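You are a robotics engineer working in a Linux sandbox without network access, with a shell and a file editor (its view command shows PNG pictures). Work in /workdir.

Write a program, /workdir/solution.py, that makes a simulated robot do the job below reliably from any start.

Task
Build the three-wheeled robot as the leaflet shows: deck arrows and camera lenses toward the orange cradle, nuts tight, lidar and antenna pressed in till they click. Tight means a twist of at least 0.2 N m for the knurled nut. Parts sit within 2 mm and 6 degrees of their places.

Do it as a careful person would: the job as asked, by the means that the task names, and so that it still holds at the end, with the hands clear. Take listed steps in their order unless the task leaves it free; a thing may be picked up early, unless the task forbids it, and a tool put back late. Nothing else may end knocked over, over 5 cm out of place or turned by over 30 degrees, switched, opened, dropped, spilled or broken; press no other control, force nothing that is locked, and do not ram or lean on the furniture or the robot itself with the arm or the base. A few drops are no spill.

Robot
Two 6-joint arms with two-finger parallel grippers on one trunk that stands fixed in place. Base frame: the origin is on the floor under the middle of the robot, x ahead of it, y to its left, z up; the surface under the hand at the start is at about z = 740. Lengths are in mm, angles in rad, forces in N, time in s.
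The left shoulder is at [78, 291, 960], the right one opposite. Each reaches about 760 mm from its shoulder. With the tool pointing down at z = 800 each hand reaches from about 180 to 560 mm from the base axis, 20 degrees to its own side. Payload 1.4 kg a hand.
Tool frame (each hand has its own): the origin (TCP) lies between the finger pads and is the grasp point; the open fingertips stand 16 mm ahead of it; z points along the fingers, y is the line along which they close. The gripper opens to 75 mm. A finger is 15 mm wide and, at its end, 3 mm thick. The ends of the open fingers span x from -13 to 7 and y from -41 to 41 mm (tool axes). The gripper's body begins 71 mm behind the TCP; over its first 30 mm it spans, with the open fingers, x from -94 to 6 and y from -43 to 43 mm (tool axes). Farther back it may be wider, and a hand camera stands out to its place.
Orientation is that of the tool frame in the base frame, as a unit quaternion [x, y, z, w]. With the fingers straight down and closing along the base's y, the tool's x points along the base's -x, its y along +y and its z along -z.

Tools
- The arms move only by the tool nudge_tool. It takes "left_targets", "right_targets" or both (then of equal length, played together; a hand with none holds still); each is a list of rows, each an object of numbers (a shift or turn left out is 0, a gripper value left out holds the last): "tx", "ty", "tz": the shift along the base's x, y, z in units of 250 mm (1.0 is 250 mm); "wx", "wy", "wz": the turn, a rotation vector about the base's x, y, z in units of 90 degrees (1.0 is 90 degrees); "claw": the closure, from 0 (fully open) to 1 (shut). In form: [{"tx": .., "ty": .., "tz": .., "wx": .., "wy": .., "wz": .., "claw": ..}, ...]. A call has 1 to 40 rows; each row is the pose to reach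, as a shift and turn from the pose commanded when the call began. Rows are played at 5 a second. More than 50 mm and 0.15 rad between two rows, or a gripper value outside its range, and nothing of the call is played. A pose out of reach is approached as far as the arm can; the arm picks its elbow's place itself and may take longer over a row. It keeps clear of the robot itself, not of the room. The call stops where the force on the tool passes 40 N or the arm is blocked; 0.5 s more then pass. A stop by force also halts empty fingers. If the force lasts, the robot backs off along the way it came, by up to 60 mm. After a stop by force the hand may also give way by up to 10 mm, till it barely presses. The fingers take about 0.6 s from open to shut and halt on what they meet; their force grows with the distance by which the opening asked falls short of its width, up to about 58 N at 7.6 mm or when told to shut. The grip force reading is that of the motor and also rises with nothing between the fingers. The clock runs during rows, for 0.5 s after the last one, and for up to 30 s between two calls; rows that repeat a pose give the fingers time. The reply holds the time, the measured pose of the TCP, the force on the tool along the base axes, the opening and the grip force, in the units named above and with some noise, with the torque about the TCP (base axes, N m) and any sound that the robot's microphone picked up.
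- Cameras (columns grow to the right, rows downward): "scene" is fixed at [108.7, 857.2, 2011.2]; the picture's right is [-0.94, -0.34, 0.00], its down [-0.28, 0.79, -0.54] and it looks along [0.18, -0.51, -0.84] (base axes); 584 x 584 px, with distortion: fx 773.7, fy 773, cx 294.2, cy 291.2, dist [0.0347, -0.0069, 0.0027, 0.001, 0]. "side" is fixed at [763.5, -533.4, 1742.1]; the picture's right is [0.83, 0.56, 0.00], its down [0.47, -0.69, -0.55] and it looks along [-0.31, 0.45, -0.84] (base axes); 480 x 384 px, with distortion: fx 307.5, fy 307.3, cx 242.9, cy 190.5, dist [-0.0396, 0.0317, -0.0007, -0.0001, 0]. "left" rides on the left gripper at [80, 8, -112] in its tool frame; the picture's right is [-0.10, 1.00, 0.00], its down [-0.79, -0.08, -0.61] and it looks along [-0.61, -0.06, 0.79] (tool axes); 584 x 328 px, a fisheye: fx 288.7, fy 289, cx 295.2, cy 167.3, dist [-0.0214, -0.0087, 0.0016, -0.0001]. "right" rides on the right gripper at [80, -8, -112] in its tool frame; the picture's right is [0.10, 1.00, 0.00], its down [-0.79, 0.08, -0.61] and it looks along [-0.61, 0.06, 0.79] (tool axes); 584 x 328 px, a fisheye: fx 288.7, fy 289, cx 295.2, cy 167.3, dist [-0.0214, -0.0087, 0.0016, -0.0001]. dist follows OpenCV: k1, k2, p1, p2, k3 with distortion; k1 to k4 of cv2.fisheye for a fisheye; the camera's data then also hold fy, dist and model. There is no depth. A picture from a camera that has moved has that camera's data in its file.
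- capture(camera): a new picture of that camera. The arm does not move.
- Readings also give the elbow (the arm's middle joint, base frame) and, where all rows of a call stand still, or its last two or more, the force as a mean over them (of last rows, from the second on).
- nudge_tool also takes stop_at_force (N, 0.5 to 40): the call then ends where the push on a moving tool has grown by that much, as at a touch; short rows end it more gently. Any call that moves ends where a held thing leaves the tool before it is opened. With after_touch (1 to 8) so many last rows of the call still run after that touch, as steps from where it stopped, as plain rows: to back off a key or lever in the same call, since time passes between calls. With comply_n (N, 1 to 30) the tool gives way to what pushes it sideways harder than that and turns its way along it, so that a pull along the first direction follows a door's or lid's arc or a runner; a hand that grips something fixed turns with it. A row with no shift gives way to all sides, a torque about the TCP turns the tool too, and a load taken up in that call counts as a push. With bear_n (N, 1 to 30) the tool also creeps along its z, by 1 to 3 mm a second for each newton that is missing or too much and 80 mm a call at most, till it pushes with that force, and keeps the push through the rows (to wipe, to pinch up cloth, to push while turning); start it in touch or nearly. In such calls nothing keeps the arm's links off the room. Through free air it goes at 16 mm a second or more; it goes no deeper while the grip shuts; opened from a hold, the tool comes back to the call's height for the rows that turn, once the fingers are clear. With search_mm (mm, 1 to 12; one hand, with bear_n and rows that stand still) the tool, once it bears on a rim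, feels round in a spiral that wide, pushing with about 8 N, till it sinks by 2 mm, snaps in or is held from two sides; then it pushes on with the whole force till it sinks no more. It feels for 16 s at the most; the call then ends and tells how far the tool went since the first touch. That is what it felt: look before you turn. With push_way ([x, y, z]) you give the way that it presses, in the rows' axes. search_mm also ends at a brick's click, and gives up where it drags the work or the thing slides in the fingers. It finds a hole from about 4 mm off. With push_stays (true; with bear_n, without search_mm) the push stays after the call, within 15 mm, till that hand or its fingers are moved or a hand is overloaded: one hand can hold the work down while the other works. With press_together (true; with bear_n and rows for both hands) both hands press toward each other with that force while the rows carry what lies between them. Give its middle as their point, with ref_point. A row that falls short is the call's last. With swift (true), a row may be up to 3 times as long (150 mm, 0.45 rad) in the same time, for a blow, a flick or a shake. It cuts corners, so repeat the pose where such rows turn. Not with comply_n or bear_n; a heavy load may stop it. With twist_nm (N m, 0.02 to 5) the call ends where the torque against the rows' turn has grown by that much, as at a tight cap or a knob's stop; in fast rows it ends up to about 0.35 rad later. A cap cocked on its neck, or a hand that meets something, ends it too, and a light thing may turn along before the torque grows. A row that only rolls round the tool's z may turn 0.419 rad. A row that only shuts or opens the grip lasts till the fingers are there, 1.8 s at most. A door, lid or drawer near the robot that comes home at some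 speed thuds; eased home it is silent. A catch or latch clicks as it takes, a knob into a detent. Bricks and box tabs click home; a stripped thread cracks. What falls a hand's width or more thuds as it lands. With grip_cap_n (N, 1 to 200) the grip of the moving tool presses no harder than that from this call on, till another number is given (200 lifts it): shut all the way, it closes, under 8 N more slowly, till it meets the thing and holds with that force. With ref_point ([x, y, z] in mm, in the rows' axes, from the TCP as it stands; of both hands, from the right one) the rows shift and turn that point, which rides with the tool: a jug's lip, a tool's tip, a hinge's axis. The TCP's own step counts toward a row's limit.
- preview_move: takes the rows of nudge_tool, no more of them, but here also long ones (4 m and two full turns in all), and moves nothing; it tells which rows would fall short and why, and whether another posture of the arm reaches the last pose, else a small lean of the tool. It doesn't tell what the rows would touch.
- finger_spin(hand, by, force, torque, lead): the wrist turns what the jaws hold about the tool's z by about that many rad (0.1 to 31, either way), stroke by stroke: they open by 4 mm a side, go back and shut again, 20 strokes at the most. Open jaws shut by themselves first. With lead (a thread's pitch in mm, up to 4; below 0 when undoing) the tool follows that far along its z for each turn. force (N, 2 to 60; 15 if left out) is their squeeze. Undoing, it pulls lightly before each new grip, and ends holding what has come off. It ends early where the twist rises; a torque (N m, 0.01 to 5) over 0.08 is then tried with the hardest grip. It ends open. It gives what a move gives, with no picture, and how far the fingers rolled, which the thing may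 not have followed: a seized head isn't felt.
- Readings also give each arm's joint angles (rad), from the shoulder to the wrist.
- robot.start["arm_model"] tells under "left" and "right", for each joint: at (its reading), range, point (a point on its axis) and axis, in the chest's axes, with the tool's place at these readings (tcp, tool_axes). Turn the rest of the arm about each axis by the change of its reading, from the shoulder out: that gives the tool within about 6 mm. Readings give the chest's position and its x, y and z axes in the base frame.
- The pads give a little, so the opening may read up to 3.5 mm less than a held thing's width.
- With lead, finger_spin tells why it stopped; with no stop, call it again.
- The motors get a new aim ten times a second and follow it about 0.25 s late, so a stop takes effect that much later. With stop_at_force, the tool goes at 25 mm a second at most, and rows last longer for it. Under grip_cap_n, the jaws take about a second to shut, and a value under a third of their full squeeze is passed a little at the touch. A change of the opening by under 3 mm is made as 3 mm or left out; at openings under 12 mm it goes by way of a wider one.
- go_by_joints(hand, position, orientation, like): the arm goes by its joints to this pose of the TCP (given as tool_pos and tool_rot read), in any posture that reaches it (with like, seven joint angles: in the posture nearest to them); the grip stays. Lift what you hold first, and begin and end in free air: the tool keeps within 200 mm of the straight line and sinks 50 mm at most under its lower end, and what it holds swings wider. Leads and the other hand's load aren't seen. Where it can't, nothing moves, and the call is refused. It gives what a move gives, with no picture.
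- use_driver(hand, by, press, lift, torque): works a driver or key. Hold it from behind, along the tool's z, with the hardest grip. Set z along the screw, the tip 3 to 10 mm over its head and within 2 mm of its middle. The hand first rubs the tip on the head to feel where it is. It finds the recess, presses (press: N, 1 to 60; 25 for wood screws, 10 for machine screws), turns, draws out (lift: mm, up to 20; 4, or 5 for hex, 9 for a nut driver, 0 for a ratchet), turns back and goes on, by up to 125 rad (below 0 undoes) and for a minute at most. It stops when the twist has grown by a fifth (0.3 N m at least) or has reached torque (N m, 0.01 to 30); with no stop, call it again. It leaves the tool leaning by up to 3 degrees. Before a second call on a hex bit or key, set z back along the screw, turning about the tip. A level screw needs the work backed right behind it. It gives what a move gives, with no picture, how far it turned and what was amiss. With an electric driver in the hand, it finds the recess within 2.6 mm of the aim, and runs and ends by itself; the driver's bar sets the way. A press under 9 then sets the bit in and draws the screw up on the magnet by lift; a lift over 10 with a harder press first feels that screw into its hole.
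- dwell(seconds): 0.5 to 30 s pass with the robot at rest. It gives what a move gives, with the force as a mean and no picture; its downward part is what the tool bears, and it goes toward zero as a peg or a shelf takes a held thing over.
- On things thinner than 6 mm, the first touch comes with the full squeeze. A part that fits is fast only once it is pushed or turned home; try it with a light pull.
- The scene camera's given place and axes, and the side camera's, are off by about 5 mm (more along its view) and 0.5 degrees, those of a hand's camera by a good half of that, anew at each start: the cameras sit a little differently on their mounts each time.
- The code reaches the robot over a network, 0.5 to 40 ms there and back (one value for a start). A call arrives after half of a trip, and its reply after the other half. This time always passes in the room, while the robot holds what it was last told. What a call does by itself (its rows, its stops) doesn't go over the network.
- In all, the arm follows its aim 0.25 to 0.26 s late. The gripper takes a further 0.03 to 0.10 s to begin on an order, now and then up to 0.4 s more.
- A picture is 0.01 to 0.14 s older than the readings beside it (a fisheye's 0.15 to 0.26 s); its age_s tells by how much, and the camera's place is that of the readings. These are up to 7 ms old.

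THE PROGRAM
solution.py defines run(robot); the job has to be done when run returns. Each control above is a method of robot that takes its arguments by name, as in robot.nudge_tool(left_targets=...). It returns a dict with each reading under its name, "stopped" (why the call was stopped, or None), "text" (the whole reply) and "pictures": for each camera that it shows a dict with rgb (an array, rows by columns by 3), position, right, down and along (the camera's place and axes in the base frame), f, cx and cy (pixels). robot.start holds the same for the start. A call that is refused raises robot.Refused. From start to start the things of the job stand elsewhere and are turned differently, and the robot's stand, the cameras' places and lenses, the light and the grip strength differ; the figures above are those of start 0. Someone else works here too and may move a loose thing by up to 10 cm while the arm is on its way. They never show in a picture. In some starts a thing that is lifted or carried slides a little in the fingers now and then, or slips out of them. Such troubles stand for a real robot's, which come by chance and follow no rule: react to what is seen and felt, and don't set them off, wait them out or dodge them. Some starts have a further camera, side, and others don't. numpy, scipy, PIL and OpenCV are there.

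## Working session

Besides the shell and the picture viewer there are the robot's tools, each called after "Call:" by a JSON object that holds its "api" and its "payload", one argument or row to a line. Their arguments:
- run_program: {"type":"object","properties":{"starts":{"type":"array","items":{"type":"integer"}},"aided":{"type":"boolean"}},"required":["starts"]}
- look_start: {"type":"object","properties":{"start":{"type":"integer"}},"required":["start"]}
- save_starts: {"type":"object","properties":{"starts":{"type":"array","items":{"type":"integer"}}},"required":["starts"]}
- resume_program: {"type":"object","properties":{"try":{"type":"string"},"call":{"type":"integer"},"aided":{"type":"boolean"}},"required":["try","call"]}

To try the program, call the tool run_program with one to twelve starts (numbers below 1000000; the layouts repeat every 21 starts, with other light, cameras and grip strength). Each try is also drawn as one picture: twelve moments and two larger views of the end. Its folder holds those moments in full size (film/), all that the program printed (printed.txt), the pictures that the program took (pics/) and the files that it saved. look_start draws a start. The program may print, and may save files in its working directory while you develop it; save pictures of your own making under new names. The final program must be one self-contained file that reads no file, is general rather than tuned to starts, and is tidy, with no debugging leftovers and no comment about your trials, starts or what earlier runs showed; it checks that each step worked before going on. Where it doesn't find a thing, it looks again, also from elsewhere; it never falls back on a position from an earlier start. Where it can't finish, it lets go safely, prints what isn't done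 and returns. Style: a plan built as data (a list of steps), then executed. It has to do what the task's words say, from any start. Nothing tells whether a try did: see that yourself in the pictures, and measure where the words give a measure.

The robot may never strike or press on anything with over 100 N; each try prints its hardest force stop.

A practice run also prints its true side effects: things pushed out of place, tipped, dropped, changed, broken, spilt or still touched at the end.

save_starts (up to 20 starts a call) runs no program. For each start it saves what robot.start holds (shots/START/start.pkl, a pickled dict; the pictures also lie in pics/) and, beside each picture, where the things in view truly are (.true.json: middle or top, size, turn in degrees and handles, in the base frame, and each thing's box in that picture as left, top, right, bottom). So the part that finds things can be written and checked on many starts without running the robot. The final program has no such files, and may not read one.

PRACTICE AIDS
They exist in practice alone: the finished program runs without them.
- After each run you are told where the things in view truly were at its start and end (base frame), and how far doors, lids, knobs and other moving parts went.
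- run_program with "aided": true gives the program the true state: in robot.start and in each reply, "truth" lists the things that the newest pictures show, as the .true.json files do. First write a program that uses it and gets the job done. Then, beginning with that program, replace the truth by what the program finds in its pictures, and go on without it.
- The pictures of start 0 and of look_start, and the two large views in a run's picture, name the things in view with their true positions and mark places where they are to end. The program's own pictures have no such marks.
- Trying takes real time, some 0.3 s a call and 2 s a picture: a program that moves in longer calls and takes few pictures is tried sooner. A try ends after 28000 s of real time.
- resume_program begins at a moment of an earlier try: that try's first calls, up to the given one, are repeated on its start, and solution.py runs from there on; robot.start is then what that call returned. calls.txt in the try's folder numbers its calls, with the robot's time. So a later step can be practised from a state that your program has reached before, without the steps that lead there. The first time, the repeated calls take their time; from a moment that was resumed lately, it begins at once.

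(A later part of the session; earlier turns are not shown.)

Call:
{"api": "run_program", "payload": {
  "starts": [253,256,261,262,265,267,269,270,271,272]
}}

```text
start 253: the program ran to its end; ended at 1669 s after 1040 calls; force stops 0; side effects: none; picture: runs/042_start253/film.png
truly, at the start (base frame, mm): drive unit middle [398.0, 478.0, 761.0], turned -109.0 degrees; drive unit middle [331.0, 258.0, 761.0], turned 105.0 degrees; drive unit middle [354.0, 69.0, 761.0], turned 111.0 degrees; short spacer middle [379.0, -290.0, 755.0], turned 103.0 degrees; short spacer middle [449.0, -526.0, 755.0], turned 94.0 degrees; short spacer middle [448.0, -144.0, 755.0], turned 166.0 degrees; long spacer middle [384.0, -61.0, 765.0], turned 72.0 degrees; long spacer middle [445.0, -477.0, 765.0], turned -46.0 degrees; long spacer middle [380.0, -208.0, 765.0], turned 178.0 degrees; lower deck middle [624.0, 243.0, 760.0], turned 180.0 degrees; upper deck middle [570.0, -205.0, 761.0], turned -90.0 degrees; robot battery middle [594.0, 485.0, 755.0], turned -121.0 degrees; robot computer middle [724.0, 411.0, 751.0], turned -70.0 degrees; stereo camera middle [424.0, -402.0, 754.0], turned 61.0 degrees; knurled nut middle [338.0, -82.0, 748.0], turned -121.0 degrees; knurled nut middle [430.0, -307.0, 748.0], turned 172.0 degrees
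truly, at the end (base frame, mm): drive unit middle [560.0, 93.0, 785.0], turned 61.0 degrees; drive unit middle [562.0, -33.0, 785.0], turned -59.0 degrees; drive unit middle [452.0, 28.0, 785.0], turned -179.0 degrees; short spacer middle [491.0, 86.0, 785.0], turned 168.0 degrees; short spacer middle [493.0, -28.0, 785.0], turned 98.0 degrees; long spacer middle [590.0, 31.0, 829.0], turned 19.0 degrees; long spacer middle [492.0, -28.0, 829.0], turned 21.0 degrees; long spacer middle [491.0, 87.0, 829.0], turned 174.0 degrees; lower deck middle [525.0, 29.0, 809.0], turned -89.0 degrees; upper deck middle [524.0, 30.0, 863.0], turned -89.0 degrees; robot battery middle [533.0, 30.0, 820.0], turned 90.0 degrees; robot computer middle [473.0, 29.0, 815.0], turned -89.0 degrees; stereo camera middle [424.0, -402.0, 754.0], turned 61.0 degrees; knurled nut middle [590.0, 31.0, 867.0], turned -100.0 degrees; knurled nut middle [490.0, 86.0, 867.0], turned 148.0 degrees; knurled nut middle [532.0, -458.0, 748.0], turned 126.0 degrees
Trying again: the left arm was stopped: stopped in row 4 (left hand): the held thing left the tool; the commanded pose is now the measured one.
Trying again: the nut is not on its stud.
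Trying again: the left arm was stopped: stopped in row 6 (left hand): the held thing left the tool; the commanded pose is now the measured one.
Trying again: the left arm was stopped: stopped in row 11 (left hand): the held thing left the tool; the commanded pose is now the measured one.
Trying again: the left arm was stopped: stopped in row 6 (left hand): the held thing left the tool; the commanded pose is now the measured one.
Trying again: the fingers do not get down beside the nut.
Trying again: the fingers do not get down beside the nut.
Trying again: the fingers do not get down beside the nut.
Giving up: the nut could not be fitted.
Not fitted: nut, nut, antenna, lidar, stereo camera
calls 1040 pics 204 real 2803s in calls 2577s

start 256: the program ran to its end; ended at 1854 s after 1139 calls; force stops 0; side effects: none; picture: runs/042_start256/film.png
truly, at the start (base frame, mm): drive unit middle [363.0, 391.0, 761.0], turned 154.0 degrees; drive unit middle [292.0, 208.0, 767.0], turned 175.0 degrees; drive unit middle [271.0, 70.0, 761.0], turned 101.0 degrees; short spacer middle [386.0, 61.0, 755.0], turned -102.0 degrees; short spacer middle [333.0, -15.0, 755.0], turned 57.0 degrees; short spacer middle [407.0, -340.0, 755.0], turned -28.0 degrees; long spacer middle [342.0, -214.0, 765.0], turned -4.0 degrees; long spacer middle [331.0, -174.0, 765.0], turned 42.0 degrees; long spacer middle [261.0, -267.0, 747.0], turned -76.0 degrees; lower deck middle [520.0, 165.0, 760.0], turned -90.0 degrees; upper deck middle [551.0, -329.0, 761.0], turned -89.0 degrees; robot battery middle [623.0, 432.0, 755.0], turned 53.0 degrees; robot computer middle [740.0, 310.0, 751.0], turned -80.0 degrees; stereo camera middle [416.0, -576.0, 754.0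], turned 46.0 degrees; knurled nut middle [349.0, -409.0, 748.0], turned 110.0 degrees; knurled nut middle [406.0, -467.0, 748.0], turned 37.0 degrees
truly, at the end (base frame, mm): drive unit middle [511.0, -7.0, 785.0], turned 59.0 degrees; drive unit middle [509.0, -133.0, 785.0], turned -60.0 degrees; drive unit middle [402.0, -70.0, 785.0], turned 180.0 degrees; short spacer middle [442.0, -12.0, 785.0], turned 77.0 degrees; short spacer middle [441.0, -127.0, 785.0], turned 134.0 degrees; long spacer middle [441.0, -13.0, 829.0], turned 92.0 degrees; long spacer middle [540.0, -71.0, 829.0], turned 30.0 degrees; long spacer middle [441.0, -127.0, 829.0], turned -36.0 degrees; lower deck middle [474.0, -70.0, 809.0], turned -90.0 degrees; upper deck middle [474.0, -70.0, 863.0], turned -91.0 degrees; robot battery middle [482.0, -70.0, 820.0], turned -90.0 degrees; robot computer middle [422.0, -70.0, 815.0], turned -89.0 degrees; stereo camera middle [416.0, -70.0, 872.0], turned -90.0 degrees; knurled nut middle [442.0, -13.0, 867.0], turned 47.0 degrees; knurled nut middle [441.0, -127.0, 867.0], turned -65.0 degrees; knurled nut middle [540.0, -71.0, 867.0], turned -145.0 degrees
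Trying again: the right arm was stopped: stopped in row 12 (right hand): the held thing left the tool; the commanded pose is now the measured one.
Trying again: the right arm was stopped: stopped in row 12 (right hand): the held thing left the tool; the commanded pose is now the measured one.
Trying again: the fingers do not get down beside the nut.
The robot is built.
calls 1139 pics 220 real 3307s in calls 3058s

start 261: the program ran to its end; ended at 3238 s after 2152 calls; force stops 0; side effects: none; picture: runs/042_start261/film.png
truly, at the start (base frame, mm): drive unit middle [376.0, 290.0, 761.0], turned 81.0 degrees; drive unit middle [423.0, 463.0, 761.0], turned -3.0 degrees; drive unit middle [400.0, 82.0, 761.0], turned 175.0 degrees; short spacer middle [420.0, -66.0, 755.0], turned 163.0 degrees; short spacer middle [438.0, -337.0, 755.0], turned 173.0 degrees; short spacer middle [523.0, -336.0, 755.0], turned -42.0 degrees; long spacer middle [420.0, 16.0, 765.0], turned -125.0 degrees; long spacer middle [363.0, -14.0, 765.0], turned 17.0 degrees; long spacer middle [482.0, -362.0, 765.0], turned 52.0 degrees; lower deck middle [586.0, 269.0, 760.0], turned -163.0 degrees; upper deck middle [620.0, -205.0, 761.0], turned -90.0 degrees; robot battery middle [564.0, 457.0, 755.0], turned 82.0 degrees; robot computer middle [757.0, 462.0, 751.0], turned -168.0 degrees; stereo camera middle [478.0, -259.0, 754.0], turned -87.0 degrees; knurled nut middle [736.0, 122.0, 748.0], turned 138.0 degrees; knurled nut middle [496.0, -126.0, 748.0], turned 166.0 degrees
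truly, at the end (base frame, mm): drive unit middle [614.0, 92.0, 785.0], turned 58.0 degrees; drive unit middle [610.0, -34.0, 785.0], turned -61.0 degrees; drive unit middle [503.0, 32.0, 785.0], turned 178.0 degrees; short spacer middle [642.0, 28.0, 785.0], turned 140.0 degrees; short spacer middle [540.0, -26.0, 785.0], turned -133.0 degrees; short spacer middle [545.0, 88.0, 785.0], turned 64.0 degrees; long spacer middle [641.0, 28.0, 829.0], turned -80.0 degrees; long spacer middle [544.0, 88.0, 829.0], turned 83.0 degrees; long spacer middle [541.0, -26.0, 829.0], turned 157.0 degrees; lower deck middle [576.0, 30.0, 809.0], turned -92.0 degrees; upper deck middle [575.0, 30.0, 863.0], turned -92.0 degrees; robot battery middle [584.0, 30.0, 819.0], turned 88.0 degrees; robot computer middle [524.0, 32.0, 815.0], turned 89.0 degrees; stereo camera middle [516.0, 32.0, 872.0], turned -92.0 degrees; knurled nut middle [641.0, 28.0, 867.0], turned 108.0 degrees; knurled nut middle [544.0, 88.0, 867.0], turned 160.0 degrees
Trying again: the right arm was stopped: stopped in row 9 (right hand): the held thing left the tool; the commanded pose is now the measured one.
Trying again: the right arm was stopped: right hand out of reach, approached as far as the arm can.
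Trying again: the drive unit was not to be seen.
Trying again: the fingers do not get down beside the computer.
Trying again: the fingers do not get down beside the computer.
Trying again: the fingers do not get down beside the computer.
Trying again: the fingers do not get down beside the battery.
Trying again: the fingers do not get down beside the nut.
Trying again: the left arm was stopped: stopped in row 4 (left hand): the held thing left the tool; the commanded pose is now the measured one.
Trying again: the fingers do not get down beside the nut.
Trying again: the left arm was stopped: stopped in row 4 (left hand): the held thing left the tool; the commanded pose is now the measured one.
Trying again: the fingers do not get down beside the nut.
Trying again: the fingers catch on something beside the nut.
Trying again: the right arm was stopped: stopped in row 1 (right hand): the held thing left the tool; the commanded pose is now the measured one.
Trying again: the left arm was stopped: stopped in row 3 (left hand): the held thing left the tool; the commanded pose is now the measured one.
Trying again: the right arm was stopped: stopped in row 3 (right hand): the held thing left the tool; the commanded pose is now the measured one.
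Trying again: the fingers do not hold the antenna as meant.
Trying again: the antenna does not sit right.
Trying again: the fingers do not get down beside the antenna.
Trying again: the right arm does not reach that far.
The robot is built.
calls 2152 pics 362 real 5501s in calls 5219s

start 262: the program ran to its end; ended at 1721 s after 1060 calls; force stops 0; side effects: none; picture: runs/042_start262/film.png
truly, at the start (base frame, mm): drive unit middle [391.0, 440.0, 771.0], turned 180.0 degrees; drive unit middle [517.0, 462.0, 761.0], turned -23.0 degrees; drive unit middle [465.0, 352.0, 761.0], turned -2.0 degrees; short spacer middle [368.0, 99.0, 755.0], turned -31.0 degrees; short spacer middle [461.0, -267.0, 755.0], turned -93.0 degrees; short spacer middle [457.0, -364.0, 755.0], turned 46.0 degrees; long spacer middle [450.0, -179.0, 765.0], turned 168.0 degrees; long spacer middle [610.0, -255.0, 747.0], turned -25.0 degrees; long spacer middle [350.0, -192.0, 771.0], turned -154.0 degrees; lower deck middle [623.0, 302.0, 760.0], turned -179.0 degrees; upper deck middle [570.0, -155.0, 761.0], turned -90.0 degrees; robot battery middle [778.0, 411.0, 755.0], turned 47.0 degrees; robot computer middle [631.0, 490.0, 751.0], turned -46.0 degrees; stereo camera middle [344.0, -408.0, 754.0], turned 128.0 degrees; knurled nut middle [430.0, -73.0, 748.0], turned -48.0 degrees; knurled nut middle [446.0, -122.0, 748.0], turned -88.0 degrees
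truly, at the end (base frame, mm): drive unit middle [453.0, 78.0, 785.0], turned -178.0 degrees; drive unit middle [564.0, 19.0, 785.0], turned -58.0 degrees; drive unit middle [559.0, 144.0, 785.0], turned 62.0 degrees; short spacer middle [592.0, 82.0, 785.0], turned -1.0 degrees; short spacer middle [490.0, 135.0, 785.0], turned -32.0 degrees; short spacer middle [494.0, 21.0, 785.0], turned -168.0 degrees; long spacer middle [591.0, 83.0, 829.0], turned -158.0 degrees; long spacer middle [494.0, 22.0, 829.0], turned -141.0 degrees; long spacer middle [490.0, 136.0, 829.0], turned -74.0 degrees; lower deck middle [525.0, 80.0, 809.0], turned -88.0 degrees; upper deck middle [525.0, 80.0, 863.0], turned -88.0 degrees; robot battery middle [533.0, 81.0, 820.0], turned -87.0 degrees; robot computer middle [473.0, 79.0, 815.0], turned -87.0 degrees; stereo camera middle [344.0, -408.0, 754.0], turned 128.0 degrees; knurled nut middle [591.0, 82.0, 867.0], turned -70.0 degrees; knurled nut middle [490.0, 136.0, 869.0], turned -31.0 degrees
Trying again: the fingers do not hold the drive unit as meant.
Trying again: no hand gets hold of the battery.
Trying again: no hand gets hold of the battery.
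Trying again: the left arm was stopped: stopped in row 12 (left hand): the held thing left the tool; the commanded pose is now the measured one.
Trying again: the left arm was stopped: stopped in row 11 (left hand): the held thing left the tool; the commanded pose is now the measured one.
Trying again: the left arm was stopped: stopped in row 6 (left hand): the held thing left the tool; the commanded pose is now the measured one.
Trying again: the fingers catch on something beside the nut.
Trying again: the fingers catch on something beside the nut.
Trying again: the left arm was stopped: stopped in row 7 (left hand): the held thing left the tool; the commanded pose is now the measured one.
Giving up: the nut could not be fitted.
Not fitted: nut, nut, antenna, lidar, stereo camera
calls 1060 pics 213 real 2695s in calls 2433s

start 265: the program ran to its end; ended at 2872 s after 1776 calls; force stops 0; side effects: none; picture: runs/042_start265/film.png
truly, at the start (base frame, mm): drive unit middle [391.0, 440.0, 771.0], turned 180.0 degrees; drive unit middle [391.0, 355.0, 771.0], turned 180.0 degrees; drive unit middle [377.0, 565.0, 761.0], turned -77.0 degrees; short spacer middle [362.0, 17.0, 755.0], turned -129.0 degrees; short spacer middle [353.0, -272.0, 761.0], turned -28.0 degrees; short spacer middle [598.0, -266.0, 755.0], turned -124.0 degrees; long spacer middle [342.0, -108.0, 771.0], turned -134.0 degrees; long spacer middle [679.0, -279.0, 765.0], turned -99.0 degrees; long spacer middle [309.0, -198.0, 765.0], turned 96.0 degrees; lower deck middle [570.0, 315.0, 760.0], turned -90.0 degrees; upper deck middle [570.0, -155.0, 761.0], turned -90.0 degrees; robot battery middle [478.0, 459.0, 755.0], turned -80.0 degrees; robot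 computer middle [721.0, 526.0, 751.0], turned 74.0 degrees; stereo camera middle [780.0, -293.0, 754.0], turned 65.0 degrees; knurled nut middle [406.0, -240.0, 748.0], turned 175.0 degrees; knurled nut middle [374.0, 180.0, 748.0], turned -59.0 degrees
truly, at the end (base frame, mm): drive unit middle [560.0, 17.0, 785.0], turned -60.0 degrees; drive unit middle [451.0, 80.0, 785.0], turned 180.0 degrees; drive unit middle [561.0, 142.0, 785.0], turned 60.0 degrees; short spacer middle [591.0, 79.0, 785.0], turned 151.0 degrees; short spacer middle [491.0, 22.0, 785.0], turned 32.0 degrees; long spacer middle [590.0, 80.0, 829.0], turned -67.0 degrees; long spacer middle [492.0, 22.0, 829.0], turned -66.0 degrees; long spacer middle [492.0, 136.0, 829.0], turned 96.0 degrees; lower deck middle [524.0, 80.0, 809.0], turned -90.0 degrees; upper deck middle [524.0, 80.0, 863.0], turned -90.0 degrees; robot battery middle [532.0, 80.0, 820.0], turned 90.0 degrees; robot computer middle [472.0, 80.0, 815.0], turned -90.0 degrees; stereo camera middle [466.0, 79.0, 872.0], turned -89.0 degrees; knurled nut middle [491.0, 137.0, 867.0], turned 142.0 degrees; knurled nut middle [590.0, 80.0, 867.0], turned -71.0 degrees; knurled nut middle [491.0, 22.0, 867.0], turned -103.0 degrees
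Trying again: the nut is not on its stud.
Trying again: the left arm was stopped: stopped in row 6 (left hand): the held thing left the tool; the commanded pose is now the measured one.
Trying again: the left arm was stopped: stopped in row 4 (left hand): the held thing left the tool; the commanded pose is now the measured one.
Trying again: the fingers catch on something beside the nut.
Trying again: the nut does not go into its seat.
Trying again: the left arm was stopped: stopped in row 4 (left hand): the held thing left the tool; the commanded pose is now the measured one.
Trying again: the fingers do not hold the antenna as meant.
Trying again: the fingers do not get down beside the antenna.
Trying again: the fingers do not get down beside the antenna.
Trying again: the antenna does not sit right.
Trying again: the fingers do not get down beside the lidar.
Trying again: the right arm was stopped: right hand out of reach, approached as far as the arm can.
The robot is built.
calls 1776 pics 335 real 4978s in calls 4671s

start 267: the program ran to its end; ended at 1529 s after 924 calls; force stops 0; side effects: none; picture: runs/042_start267/film.png
truly, at the start (base frame, mm): drive unit middle [391.0, 440.0, 771.0], turned 180.0 degrees; drive unit middle [402.0, 582.0, 761.0], turned -62.0 degrees; drive unit middle [447.0, 259.0, 761.0], turned -41.0 degrees; short spacer middle [415.0, -57.0, 755.0], turned 46.0 degrees; short spacer middle [457.0, -217.0, 755.0], turned 90.0 degrees; short spacer middle [376.0, 149.0, 755.0], turned -73.0 degrees; long spacer middle [426.0, -284.0, 765.0], turned 54.0 degrees; long spacer middle [473.0, -273.0, 765.0], turned 14.0 degrees; long spacer middle [439.0, -324.0, 765.0], turned -81.0 degrees; lower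 deck middle [612.0, 318.0, 760.0], turned -6.0 degrees; upper deck middle [570.0, -155.0, 761.0], turned -90.0 degrees; robot battery middle [601.0, 540.0, 755.0], turned 73.0 degrees; robot computer middle [472.0, 388.0, 751.0], turned 94.0 degrees; stereo camera middle [370.0, -416.0, 754.0], turned -31.0 degrees; knurled nut middle [383.0, -167.0, 748.0], turned 152.0 degrees; knurled nut middle [454.0, -134.0, 748.0], turned -174.0 degrees
truly, at the end (base frame, mm): drive unit middle [452.0, 80.0, 785.0], turned -180.0 degrees; drive unit middle [562.0, 143.0, 785.0], turned 61.0 degrees; drive unit middle [562.0, 18.0, 785.0], turned -60.0 degrees; short spacer middle [591.0, 80.0, 785.0], turned 53.0 degrees; short spacer middle [492.0, 23.0, 785.0], turned 102.0 degrees; short spacer middle [492.0, 137.0, 785.0], turned 130.0 degrees; long spacer middle [454.0, -291.0, 747.0], turned 75.0 degrees; long spacer middle [591.0, 80.0, 829.0], turned 121.0 degrees; long spacer middle [439.0, -324.0, 765.0], turned -81.0 degrees; lower deck middle [525.0, 81.0, 809.0], turned -90.0 degrees; upper deck middle [570.0, -155.0, 761.0], turned -90.0 degrees; robot battery middle [533.0, 81.0, 820.0], turned -90.0 degrees; robot computer middle [474.0, 81.0, 815.0], turned 90.0 degrees; stereo camera middle [370.0, -416.0, 754.0], turned -31.0 degrees; knurled nut middle [383.0, -167.0, 748.0], turned 152.0 degrees; knurled nut middle [454.0, -134.0, 748.0], turned -174.0 degrees
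Trying again: the left arm was stopped: stopped in row 10 (left hand): the held thing left the tool; the commanded pose is now the measured one.
Trying again: the drive unit was not to be seen.
Trying again: the fingers do not get down beside the short spacer.
Trying again: the left arm was stopped: stopped in row 10 (left hand): the held thing left the tool; the commanded pose is now the measured one.
Trying again: the fingers do not get down beside the long spacer.
Trying again: the fingers do not get down beside the long spacer.
Trying again: the fingers do not get down beside the long spacer.
Trying again: the fingers do not get down beside the long spacer.
Trying again: the fingers do not get down beside the long spacer.
Trying again: the fingers do not get down beside the long spacer.
Giving up: the long spacer could not be fitted.
Not fitted: long spacer, long spacer, upper deck, nut, nut, nut, antenna, lidar, stereo camera
calls 924 pics 212 real 1694s in calls 1395s

start 269: the program ran to its end; ended at 1708 s after 1050 calls; force stops 0; side effects: none; picture: runs/042_start269/film.png
truly, at the start (base frame, mm): drive unit middle [291.0, 440.0, 771.0], turned 180.0 degrees; drive unit middle [291.0, 355.0, 771.0], turned 180.0 degrees; drive unit middle [291.0, 270.0, 771.0], turned 180.0 degrees; short spacer middle [253.0, 205.0, 755.0], turned -137.0 degrees; short spacer middle [603.0, -223.0, 755.0], turned -26.0 degrees; short spacer middle [229.0, -419.0, 755.0], turned 178.0 degrees; long spacer middle [268.0, 15.0, 765.0], turned 70.0 degrees; long spacer middle [253.0, 68.0, 765.0], turned 46.0 degrees; long spacer middle [294.0, -73.0, 747.0], turned -82.0 degrees; lower deck middle [470.0, 315.0, 760.0], turned -90.0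 degrees; upper deck middle [470.0, -155.0, 761.0], turned -90.0 degrees; robot battery middle [577.0, 522.0, 755.0], turned -84.0 degrees; robot computer middle [351.0, 538.0, 751.0], turned -69.0 degrees; stereo camera middle [661.0, -317.0, 754.0], turned -127.0 degrees; knurled nut middle [587.0, -57.0, 748.0], turned 86.0 degrees; knurled nut middle [297.0, -318.0, 748.0], turned -114.0 degrees
truly, at the end (base frame, mm): drive unit middle [462.0, 142.0, 785.0], turned 59.0 degrees; drive unit middle [460.0, 16.0, 785.0], turned -60.0 degrees; drive unit middle [352.0, 81.0, 785.0], turned 179.0 degrees; short spacer middle [490.0, 78.0, 785.0], turned -164.0 degrees; short spacer middle [393.0, 138.0, 785.0], turned -37.0 degrees; short spacer middle [390.0, 23.0, 785.0], turned 44.0 degrees; long spacer middle [490.0, 79.0, 829.0], turned 115.0 degrees; long spacer middle [393.0, 137.0, 829.0], turned 174.0 degrees; long spacer middle [391.0, 24.0, 829.0], turned -114.0 degrees; lower deck middle [424.0, 80.0, 809.0], turned -91.0 degrees; upper deck middle [425.0, 80.0, 863.0], turned -91.0 degrees; robot battery middle [432.0, 80.0, 819.0], turned -91.0 degrees; robot computer middle [373.0, 81.0, 815.0], turned -91.0 degrees; stereo camera middle [367.0, 81.0, 872.0], turned -90.0 degrees; knurled nut middle [491.0, 79.0, 867.0], turned 100.0 degrees; knurled nut middle [393.0, 138.0, 867.0], turned -154.0 degrees
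Trying again: the fingers do not hold the drive unit as meant.
Trying again: the fingers do not hold the drive unit as meant.
The robot is built.
calls 1050 pics 207 real 2816s in calls 2575s

start 270: the program ran to its end; ended at 791 s after 462 calls; force stops 0; side effects: none; picture: runs/042_start270/film.png
truly, at the start (base frame, mm): drive unit middle [322.0, 367.0, 761.0], turned -174.0 degrees; drive unit middle [341.0, 205.0, 771.0], turned 180.0 degrees; drive unit middle [341.0, 120.0, 771.0], turned 180.0 degrees; short spacer middle [349.0, -386.0, 755.0], turned -167.0 degrees; short spacer middle [294.0, -372.0, 761.0], turned 171.0 degrees; short spacer middle [667.0, -293.0, 755.0], turned -10.0 degrees; long spacer middle [626.0, -445.0, 765.0], turned 91.0 degrees; long spacer middle [392.0, -430.0, 765.0], turned -174.0 degrees; long spacer middle [275.0, -281.0, 765.0], turned -59.0 degrees; lower deck middle [512.0, 232.0, 759.0], turned 169.0 degrees; upper deck middle [520.0, -305.0, 761.0], turned -90.0 degrees; robot battery middle [670.0, 218.0, 755.0], turned 1.0 degrees; robot computer middle [786.0, 257.0, 751.0], turned 149.0 degrees; stereo camera middle [385.0, -285.0, 754.0], turned 110.0 degrees; knurled nut middle [353.0, -523.0, 748.0], turned -143.0 degrees; knurled nut middle [695.0, -334.0, 748.0], turned 7.0 degrees
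truly, at the end (base frame, mm): drive unit middle [511.0, -7.0, 785.0], turned 60.0 degrees; drive unit middle [511.0, -133.0, 785.0], turned -59.0 degrees; drive unit middle [402.0, -71.0, 785.0], turned -180.0 degrees; short spacer middle [441.0, -13.0, 785.0], turned 88.0 degrees; short spacer middle [441.0, -128.0, 785.0], turned 25.0 degrees; short spacer middle [540.0, -70.0, 785.0], turned -17.0 degrees; long spacer middle [626.0, -445.0, 765.0], turned 91.0 degrees; long spacer middle [392.0, -430.0, 765.0], turned -174.0 degrees; long spacer middle [275.0, -281.0, 765.0], turned -59.0 degrees; lower deck middle [474.0, -71.0, 809.0], turned -90.0 degrees; upper deck middle [520.0, -305.0, 761.0], turned -90.0 degrees; robot battery middle [670.0, 218.0, 755.0], turned 1.0 degrees; robot computer middle [786.0, 257.0, 751.0], turned 149.0 degrees; stereo camera middle [385.0, -285.0, 754.0], turned 110.0 degrees; knurled nut middle [353.0, -523.0, 748.0], turned -143.0 degrees; knurled nut middle [695.0, -334.0, 748.0], turned 7.0 degrees
Trying again: the fingers do not hold the drive unit as meant.
Trying again: no hand gets hold of the computer.
Trying again: no hand gets hold of the computer.
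Trying again: no hand gets hold of the computer.
Trying again: no hand gets hold of the computer.
Trying again: no hand gets hold of the computer.
Trying again: no hand gets hold of the computer.
Giving up: the computer could not be fitted.
Not fitted: computer, battery, long spacer, long spacer, long spacer, upper deck, nut, nut, nut, antenna, lidar, stereo camera
calls 462 pics 107 real 844s in calls 694s

start 271: the program ran to its end; ended at 1412 s after 889 calls; force stops 1, the hardest at 40 N; side effects: none; picture: runs/042_start271/film.png
truly, at the start (base frame, mm): drive unit middle [296.0, 493.0, 761.0], turned 148.0 degrees; drive unit middle [291.0, 355.0, 771.0], turned 180.0 degrees; drive unit middle [291.0, 270.0, 771.0], turned 180.0 degrees; short spacer middle [253.0, 183.0, 755.0], turned 179.0 degrees; short spacer middle [319.0, -73.0, 755.0], turned -5.0 degrees; short spacer middle [354.0, -324.0, 755.0], turned -56.0 degrees; long spacer middle [301.0, -121.0, 765.0], turned -54.0 degrees; long spacer middle [612.0, -155.0, 765.0], turned -109.0 degrees; long spacer middle [327.0, -179.0, 765.0], turned 153.0 degrees; lower deck middle [454.0, 326.0, 760.0], turned 7.0 degrees; upper deck middle [470.0, -155.0, 761.0], turned -90.0 degrees; robot battery middle [425.0, 553.0, 755.0], turned 90.0 degrees; robot computer middle [646.0, 465.0, 751.0], turned 34.0 degrees; stereo camera middle [584.0, -412.0, 754.0], turned -51.0 degrees; knurled nut middle [350.0, -249.0, 748.0], turned -177.0 degrees; knurled nut middle [295.0, -12.0, 748.0], turned -66.0 degrees
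truly, at the end (base frame, mm): drive unit middle [461.0, 144.0, 785.0], turned 61.0 degrees; drive unit middle [462.0, 18.0, 785.0], turned -59.0 degrees; drive unit middle [352.0, 79.0, 785.0], turned -179.0 degrees; short spacer middle [391.0, 137.0, 785.0], turned -113.0 degrees; short spacer middle [492.0, 82.0, 785.0], turned 4.0 degrees; short spacer middle [393.0, 22.0, 785.0], turned -21.0 degrees; long spacer middle [392.0, 137.0, 829.0], turned 147.0 degrees; long spacer middle [492.0, 82.0, 829.0], turned -112.0 degrees; long spacer middle [394.0, 23.0, 829.0], turned 173.0 degrees; lower deck middle [425.0, 80.0, 809.0], turned -89.0 degrees; upper deck middle [425.0, 80.0, 863.0], turned -89.0 degrees; robot battery middle [433.0, 80.0, 819.0], turned -89.0 degrees; robot computer middle [373.0, 80.0, 815.0], turned -89.0 degrees; stereo camera middle [584.0, -412.0, 754.0], turned -51.0 degrees; knurled nut middle [391.0, 137.0, 873.0], turned 165.0 degrees; knurled nut middle [491.0, 81.0, 867.0], turned -44.0 degrees
Trying again: the fingers do not get down beside the computer.
Trying again: the left arm was stopped: stopped in row 6 (left hand): the held thing left the tool; the commanded pose is now the measured one.
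Trying again: the left arm was stopped: stopped in row 6 (left hand): the held thing left the tool; the commanded pose is now the measured one.
Trying again: the right arm was stopped: stopped in row 4 (right hand): the force on the tool passed its limit at 40 N (the readings are from after the stop); the commanded pose is now the measured one.
Trying again: the fingers do not get down beside the nut.
Trying again: the fingers do not get down beside the nut.
Trying again: the fingers do not get down beside the nut.
Trying again: the fingers catch on something beside the nut.
Trying again: the fingers do not get down beside the nut.
Giving up: the nut could not be fitted.
Not fitted: nut, nut, antenna, lidar, stereo camera
calls 889 pics 178 real 2011s in calls 1801s

start 272: the program ran to its end; ended at 3045 s after 1960 calls; force stops 0; side effects: none; picture: runs/042_start272/film.png
truly, at the start (base frame, mm): drive unit middle [368.0, 406.0, 761.0], turned -82.0 degrees; drive unit middle [441.0, 305.0, 771.0], turned 180.0 degrees; drive unit middle [377.0, 113.0, 761.0], turned -85.0 degrees; short spacer middle [483.0, -130.0, 755.0], turned -64.0 degrees; short spacer middle [445.0, -276.0, 755.0], turned 89.0 degrees; short spacer middle [463.0, -228.0, 755.0], turned 159.0 degrees; long spacer middle [372.0, -197.0, 765.0], turned -166.0 degrees; long spacer middle [405.0, -65.0, 765.0], turned 40.0 degrees; long spacer middle [493.0, -358.0, 765.0], turned -117.0 degrees; lower deck middle [620.0, 265.0, 760.0], turned -90.0 degrees; upper deck middle [620.0, -205.0, 761.0], turned -90.0 degrees; robot battery middle [720.0, 412.0, 755.0], turned 167.0 degrees; robot computer middle [755.0, 312.0, 751.0], turned 152.0 degrees;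 stereo camera middle [477.0, -464.0, 754.0], turned 104.0 degrees; knurled nut middle [451.0, -370.0, 748.0], turned -74.0 degrees; knurled nut middle [678.0, -440.0, 748.0], turned -79.0 degrees
truly, at the end (base frame, mm): drive unit middle [613.0, 92.0, 785.0], turned 59.0 degrees; drive unit middle [611.0, -34.0, 785.0], turned -61.0 degrees; drive unit middle [503.0, 31.0, 785.0], turned 179.0 degrees; short spacer middle [642.0, 28.0, 785.0], turned -15.0 degrees; short spacer middle [542.0, -27.0, 785.0], turned 51.0 degrees; short spacer middle [544.0, 87.0, 785.0], turned -180.0 degrees; long spacer middle [543.0, 87.0, 829.0], turned -156.0 degrees; long spacer middle [641.0, 28.0, 829.0], turned -23.0 degrees; long spacer middle [541.0, -27.0, 829.0], turned -129.0 degrees; lower deck middle [575.0, 30.0, 809.0], turned -91.0 degrees; upper deck middle [576.0, 29.0, 863.0], turned -91.0 degrees; robot battery middle [583.0, 29.0, 819.0], turned 89.0 degrees; robot computer middle [524.0, 31.0, 815.0], turned 89.0 degrees; stereo camera middle [518.0, 30.0, 872.0], turned -90.0 degrees; knurled nut middle [544.0, 87.0, 867.0], turned -136.0 degrees; knurled nut middle [541.0, -27.0, 867.0], turned -74.0 degrees
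Trying again: the upper deck does not sit right.
Trying again: the left arm was stopped: stopped in row 3 (left hand): the held thing left the tool; the commanded pose is now the measured one.
Trying again: the left arm was stopped: stopped in row 4 (left hand): the held thing left the tool; the commanded pose is now the measured one.
Trying again: the left arm was stopped: stopped in row 1 (left hand): the held thing left the tool; the commanded pose is now the measured one.
Trying again: the fingers do not hold the antenna as meant.
Trying again: the right arm was stopped: right hand out of reach, approached as far as the arm can.
Trying again: the stereo camera does not go into its seat.
Trying again: the stereo camera does not go into its seat.
Trying again: the stereo camera does not go into its seat.
The robot is built.
calls 1960 pics 373 real 6550s in calls 6203s
```

```bash
cd /workdir; for s in 253 256 262 271; do echo == $s; W=170 ./n 042_start$s "  see\|  rub\|checkpoint\|doubt\|TEXT" | grep -B3 "held thing left" | grep -v "^--" | cut -c1-170 | head -16; done
```

```text
== 253
[793 2089s] swing 0.00 h -0.18 M (-0.06 -0.04 -0.06) 37.00 0.00 lag [-0.55 1.62 -1.46 1.52 -1.19 -1.6 ] off [ 1.7 -0.34 0.89]
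[795 2091s] height 0.03
[796 2096s] swing 36.00 h 0.03 M (-0.06 -0.06 0.11) 25.10 8.40 lag [ 0.37 -1.37 0.2 -2.1 1.68 1.42] off [-5.22 3.83 -0.71]
[797 2102s] TROUBLE the left arm was stopped: stopped in row 4 (left hand): the held thing left the tool; the commanded pose is now the measured one 
[914 2360s] height 6.12
[915 2370s] swing 150.00 h 6.12 M (-0.03 0.07 0.09) 25.50 12.60 lag [-0.12 1.93 -1.22 0.82 -1.64 1.89] off [ 6.49 -1.04 4.52]
[916 2379s] swing 0.00 h 5.75 M (0.05 -0.07 -0.05) 37.50 0.10 lag [-0.41 1.5 -0.94 1.27 0.28 -1.72] off [ 3.79 -2.06 4.76]
[917 2386s] TROUBLE the left arm was stopped: stopped in row 6 (left hand): the held thing left the tool; the commanded pose is now the measured one 
[967 2687s] height 1.38
[968 2698s] swing 150.00 h 1.38 M (0.00 0.03 0.05) 26.20 15.40 lag [ 0.01 2.06 -1.43 0.81 -0.49 2.14] off [ 4.81 -1.94 3.12]
[969 2708s] swing 0.00 h 1.00 M (0.01 0.00 -0.03) 37.30 0.10 lag [-0.33 1.82 -1.82 1.37 0.11 -1.14] off [2.21 0.15 2.43]
[970 2721s] TROUBLE the left arm was stopped: stopped in row 11 (left hand): the held thing left the tool; the commanded pose is now the measured one 
[974 2730s] stroke left 120.00 lowest 3.50 lean 37.50 [ 3.23 -0. 12.2 ] ((-33.00 48.00 62.00 62.00 -36.00 -76.00) (-19.00 37.00 81.00 39.00 31.00 50.00))
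[982 2737s] pick miss [ 2.03 1.8 0.5 -0.25 0.17 0.01] above 13.43 opening 42.20
[984 2741s] swing 0.00 h 0.79 M (-0.07 0.00 -0.04) 37.50 0.00 lag [-0.39 1.51 -1.46 1.49 -0.76 -1.61] off [ 1.03 -0.74 0.53]
[985 2747s] TROUBLE the left arm was stopped: stopped in row 6 (left hand): the held thing left the tool; the commanded pose is now the measured one 
== 256
[830 2296s] swing 165.00 h 4.72 M (-0.06 0.10 0.05) 25.50 20.90 lag [ 0.6 1.86 -1.67 1.75 -0.01 2.61] off [5.91 0.23 0.9 ]
[831 2306s] swing 0.00 h 4.30 M (0.05 -0.01 -0.07) 37.40 0.10 lag [-0.26 2.1 -2. 1.82 1.28 -2.26] off [7.61 0.34 0.9 ]
[833 2307s] height 4.27
[834 2318s] TROUBLE the right arm was stopped: stopped in row 12 (right hand): the held thing left the tool; the commanded pose is now the measured one 
[849 2366s] swing 165.00 h 3.99 M (0.01 0.06 0.07) 24.10 9.80 lag [ 0.76 1.44 -1.21 1.37 -0.5 2.57] off [ 8.45 -0.1 0.15]
[850 2376s] swing 0.00 h 3.58 M (0.07 -0.01 -0.03) 37.10 0.10 lag [-0.3 1.54 -1.27 1.45 1.29 -1.88] off [ 8.08 -0.83 -0.16]
[852 2378s] height 3.18
[853 2394s] TROUBLE the right arm was stopped: stopped in row 12 (right hand): the held thing left the tool; the commanded pose is now the measured one 
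== 262
[960 2384s] swing 0.00 h 6.31 M (-0.07 -0.04 -0.03) 37.80 0.10 lag [-0.28 1.71 -2.29 1.61 -0.56 -1.87] off [ 1.94 1.14 -1.2 ]
[961 2394s] swing 165.00 h 6.31 M (0.06 0.03 0.05) 26.30 13.20 lag [ 0.27 1.98 -2.41 1.21 -0.89 2.5 ] off [ 6.36 -4.06 0.28]
[962 2403s] swing 0.00 h 5.90 M (0.03 -0.02 -0.07) 37.40 0.20 lag [-0.44 1.64 -1.81 1.58 0.45 -2.45] off [5.15 0.5 1.88]
[963 2414s] TROUBLE the left arm was stopped: stopped in row 12 (left hand): the held thing left the tool; the commanded pose is now the measured one 
[978 2434s] swing 0.00 h 5.98 M (-0.05 0.03 -0.04) 37.40 0.00 lag [-0.27 1.52 -1.81 1.62 -0.16 -1.95] off [ 3.41 -0.24 -0.12]
[979 2444s] swing 165.00 h 5.98 M (0.06 0.03 0.06) 25.60 11.50 lag [ 0.46 1.49 -1.27 0.28 -1.39 2.95] off [ 9.29 -4.13 1.72]
[980 2453s] swing 0.00 h 5.57 M (0.04 -0.03 -0.04) 37.40 0.00 lag [-0.42 1.79 -1.8 1.2 0.55 -1.44] off [5.11 1.02 3.13]
[981 2464s] TROUBLE the left arm was stopped: stopped in row 11 (left hand): the held thing left the tool; the commanded pose is now the measured one 
[999 2512s] height 4.40
[1000 2520s] swing 120.00 h 4.40 M (-0.03 0.07 0.09) 25.90 9.90 lag [ 0.41 0.83 -1.19 2.97 1.51 2.34] off [5.8 2.92 0.91]
[1001 2528s] swing 0.00 h 4.10 M (0.03 -0.02 -0.03) 37.80 0.00 lag [-0.09 1.53 -1.31 1.35 1.21 -2.22] off [ 5.82 -0.59 1.76]
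[1002 2535s] TROUBLE the left arm was stopped: stopped in row 6 (left hand): the held thing left the tool; the commanded pose is now the measured one 
[1053 2663s] height 2.94
[1054 2670s] swing 75.00 h 2.94 M (0.07 0.04 0.09) 25.90 12.30 lag [-0. -1.68 0.92 0.02 1.66 2.15] off [4.5 2.01 1.58]
[1055 2677s] swing 0.00 h 2.75 M (0.03 -0.03 -0.08) 37.80 0.00 lag [-0.05 1.66 -1.41 1.62 1.51 -1.65] off [ 6.14 -1.84 2.81]
[1056 2688s] TROUBLE the left arm was stopped: stopped in row 7 (left hand): the held thing left the tool; the commanded pose is now the measured one 
== 271
[652 1402s] stroke left 180.00 lowest 0.33 lean 22.50 [2.03 0. 9.4 ] ((-32.00 54.00 48.00 79.00 -22.00 -92.00) (-26.00 55.00 46.00 81.00 23.00 95.00))
[659 1408s] pick miss [ 0.61 0.09 1.01 0.01 0.18 -0.2 ] above 18.51 opening 42.20
[660 1412s] swing 0.00 h 6.15 M (0.06 -0.04 -0.04) 37.20 0.00 lag [-0.49 1.45 -0.82 1.52 0.91 -2.3 ] off [ 8.99 -2.19 1.74]
[661 1419s] TROUBLE the left arm was stopped: stopped in row 6 (left hand): the held thing left the tool; the commanded pose is now the measured one 
[673 1437s] swing 0.00 h 6.21 M (0.04 -0.02 -0.04) 37.50 0.00 lag [-0.21 1.41 -1.14 1.22 0.87 -2.04] off [ 7.32 0.2 -0.02]
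[674 1445s] swing 165.00 h 6.21 M (0.04 0.00 0.03) 25.50 11.00 lag [ 0.77 1.34 -1.23 1.7 -0.4 2.18] off [ 7.66 -0.25 -0.42]
[675 1451s] swing 0.00 h 5.80 M (0.05 -0.06 -0.03) 37.50 0.00 lag [-0.23 0.94 0.32 0.69 1.31 -2.12] off [ 8.31 -2.89 3.17]
[676 1458s] TROUBLE the left arm was stopped: stopped in row 6 (left hand): the held thing left the tool; the commanded pose is now the measured one 
```

```bash
cd /workdir; wc -l src/*.py; ls runs | tail -15; free -m
```

```text
   153 src/a_math.py
   136 src/b_shapes.py
   185 src/c_parts.py
   514 src/d_vision.py
   224 src/e_search.py
   260 src/f_arm.py
   149 src/g_space.py
   194 src/h_eyes.py
   245 src/i_grasps.py
   574 src/j_hands.py
    37 src/k_plan.py
  2671 total
041_start225
041_start227
041_start228
041_start229
041_start230
042_start253
042_start256
042_start261
042_start262
042_start265
042_start267
042_start269
042_start270
042_start271
042_start272
               total        used        free      shared  buff/cache   available
Mem:            3984         322        3711          13         150        3662
Swap:              0           0           0
```

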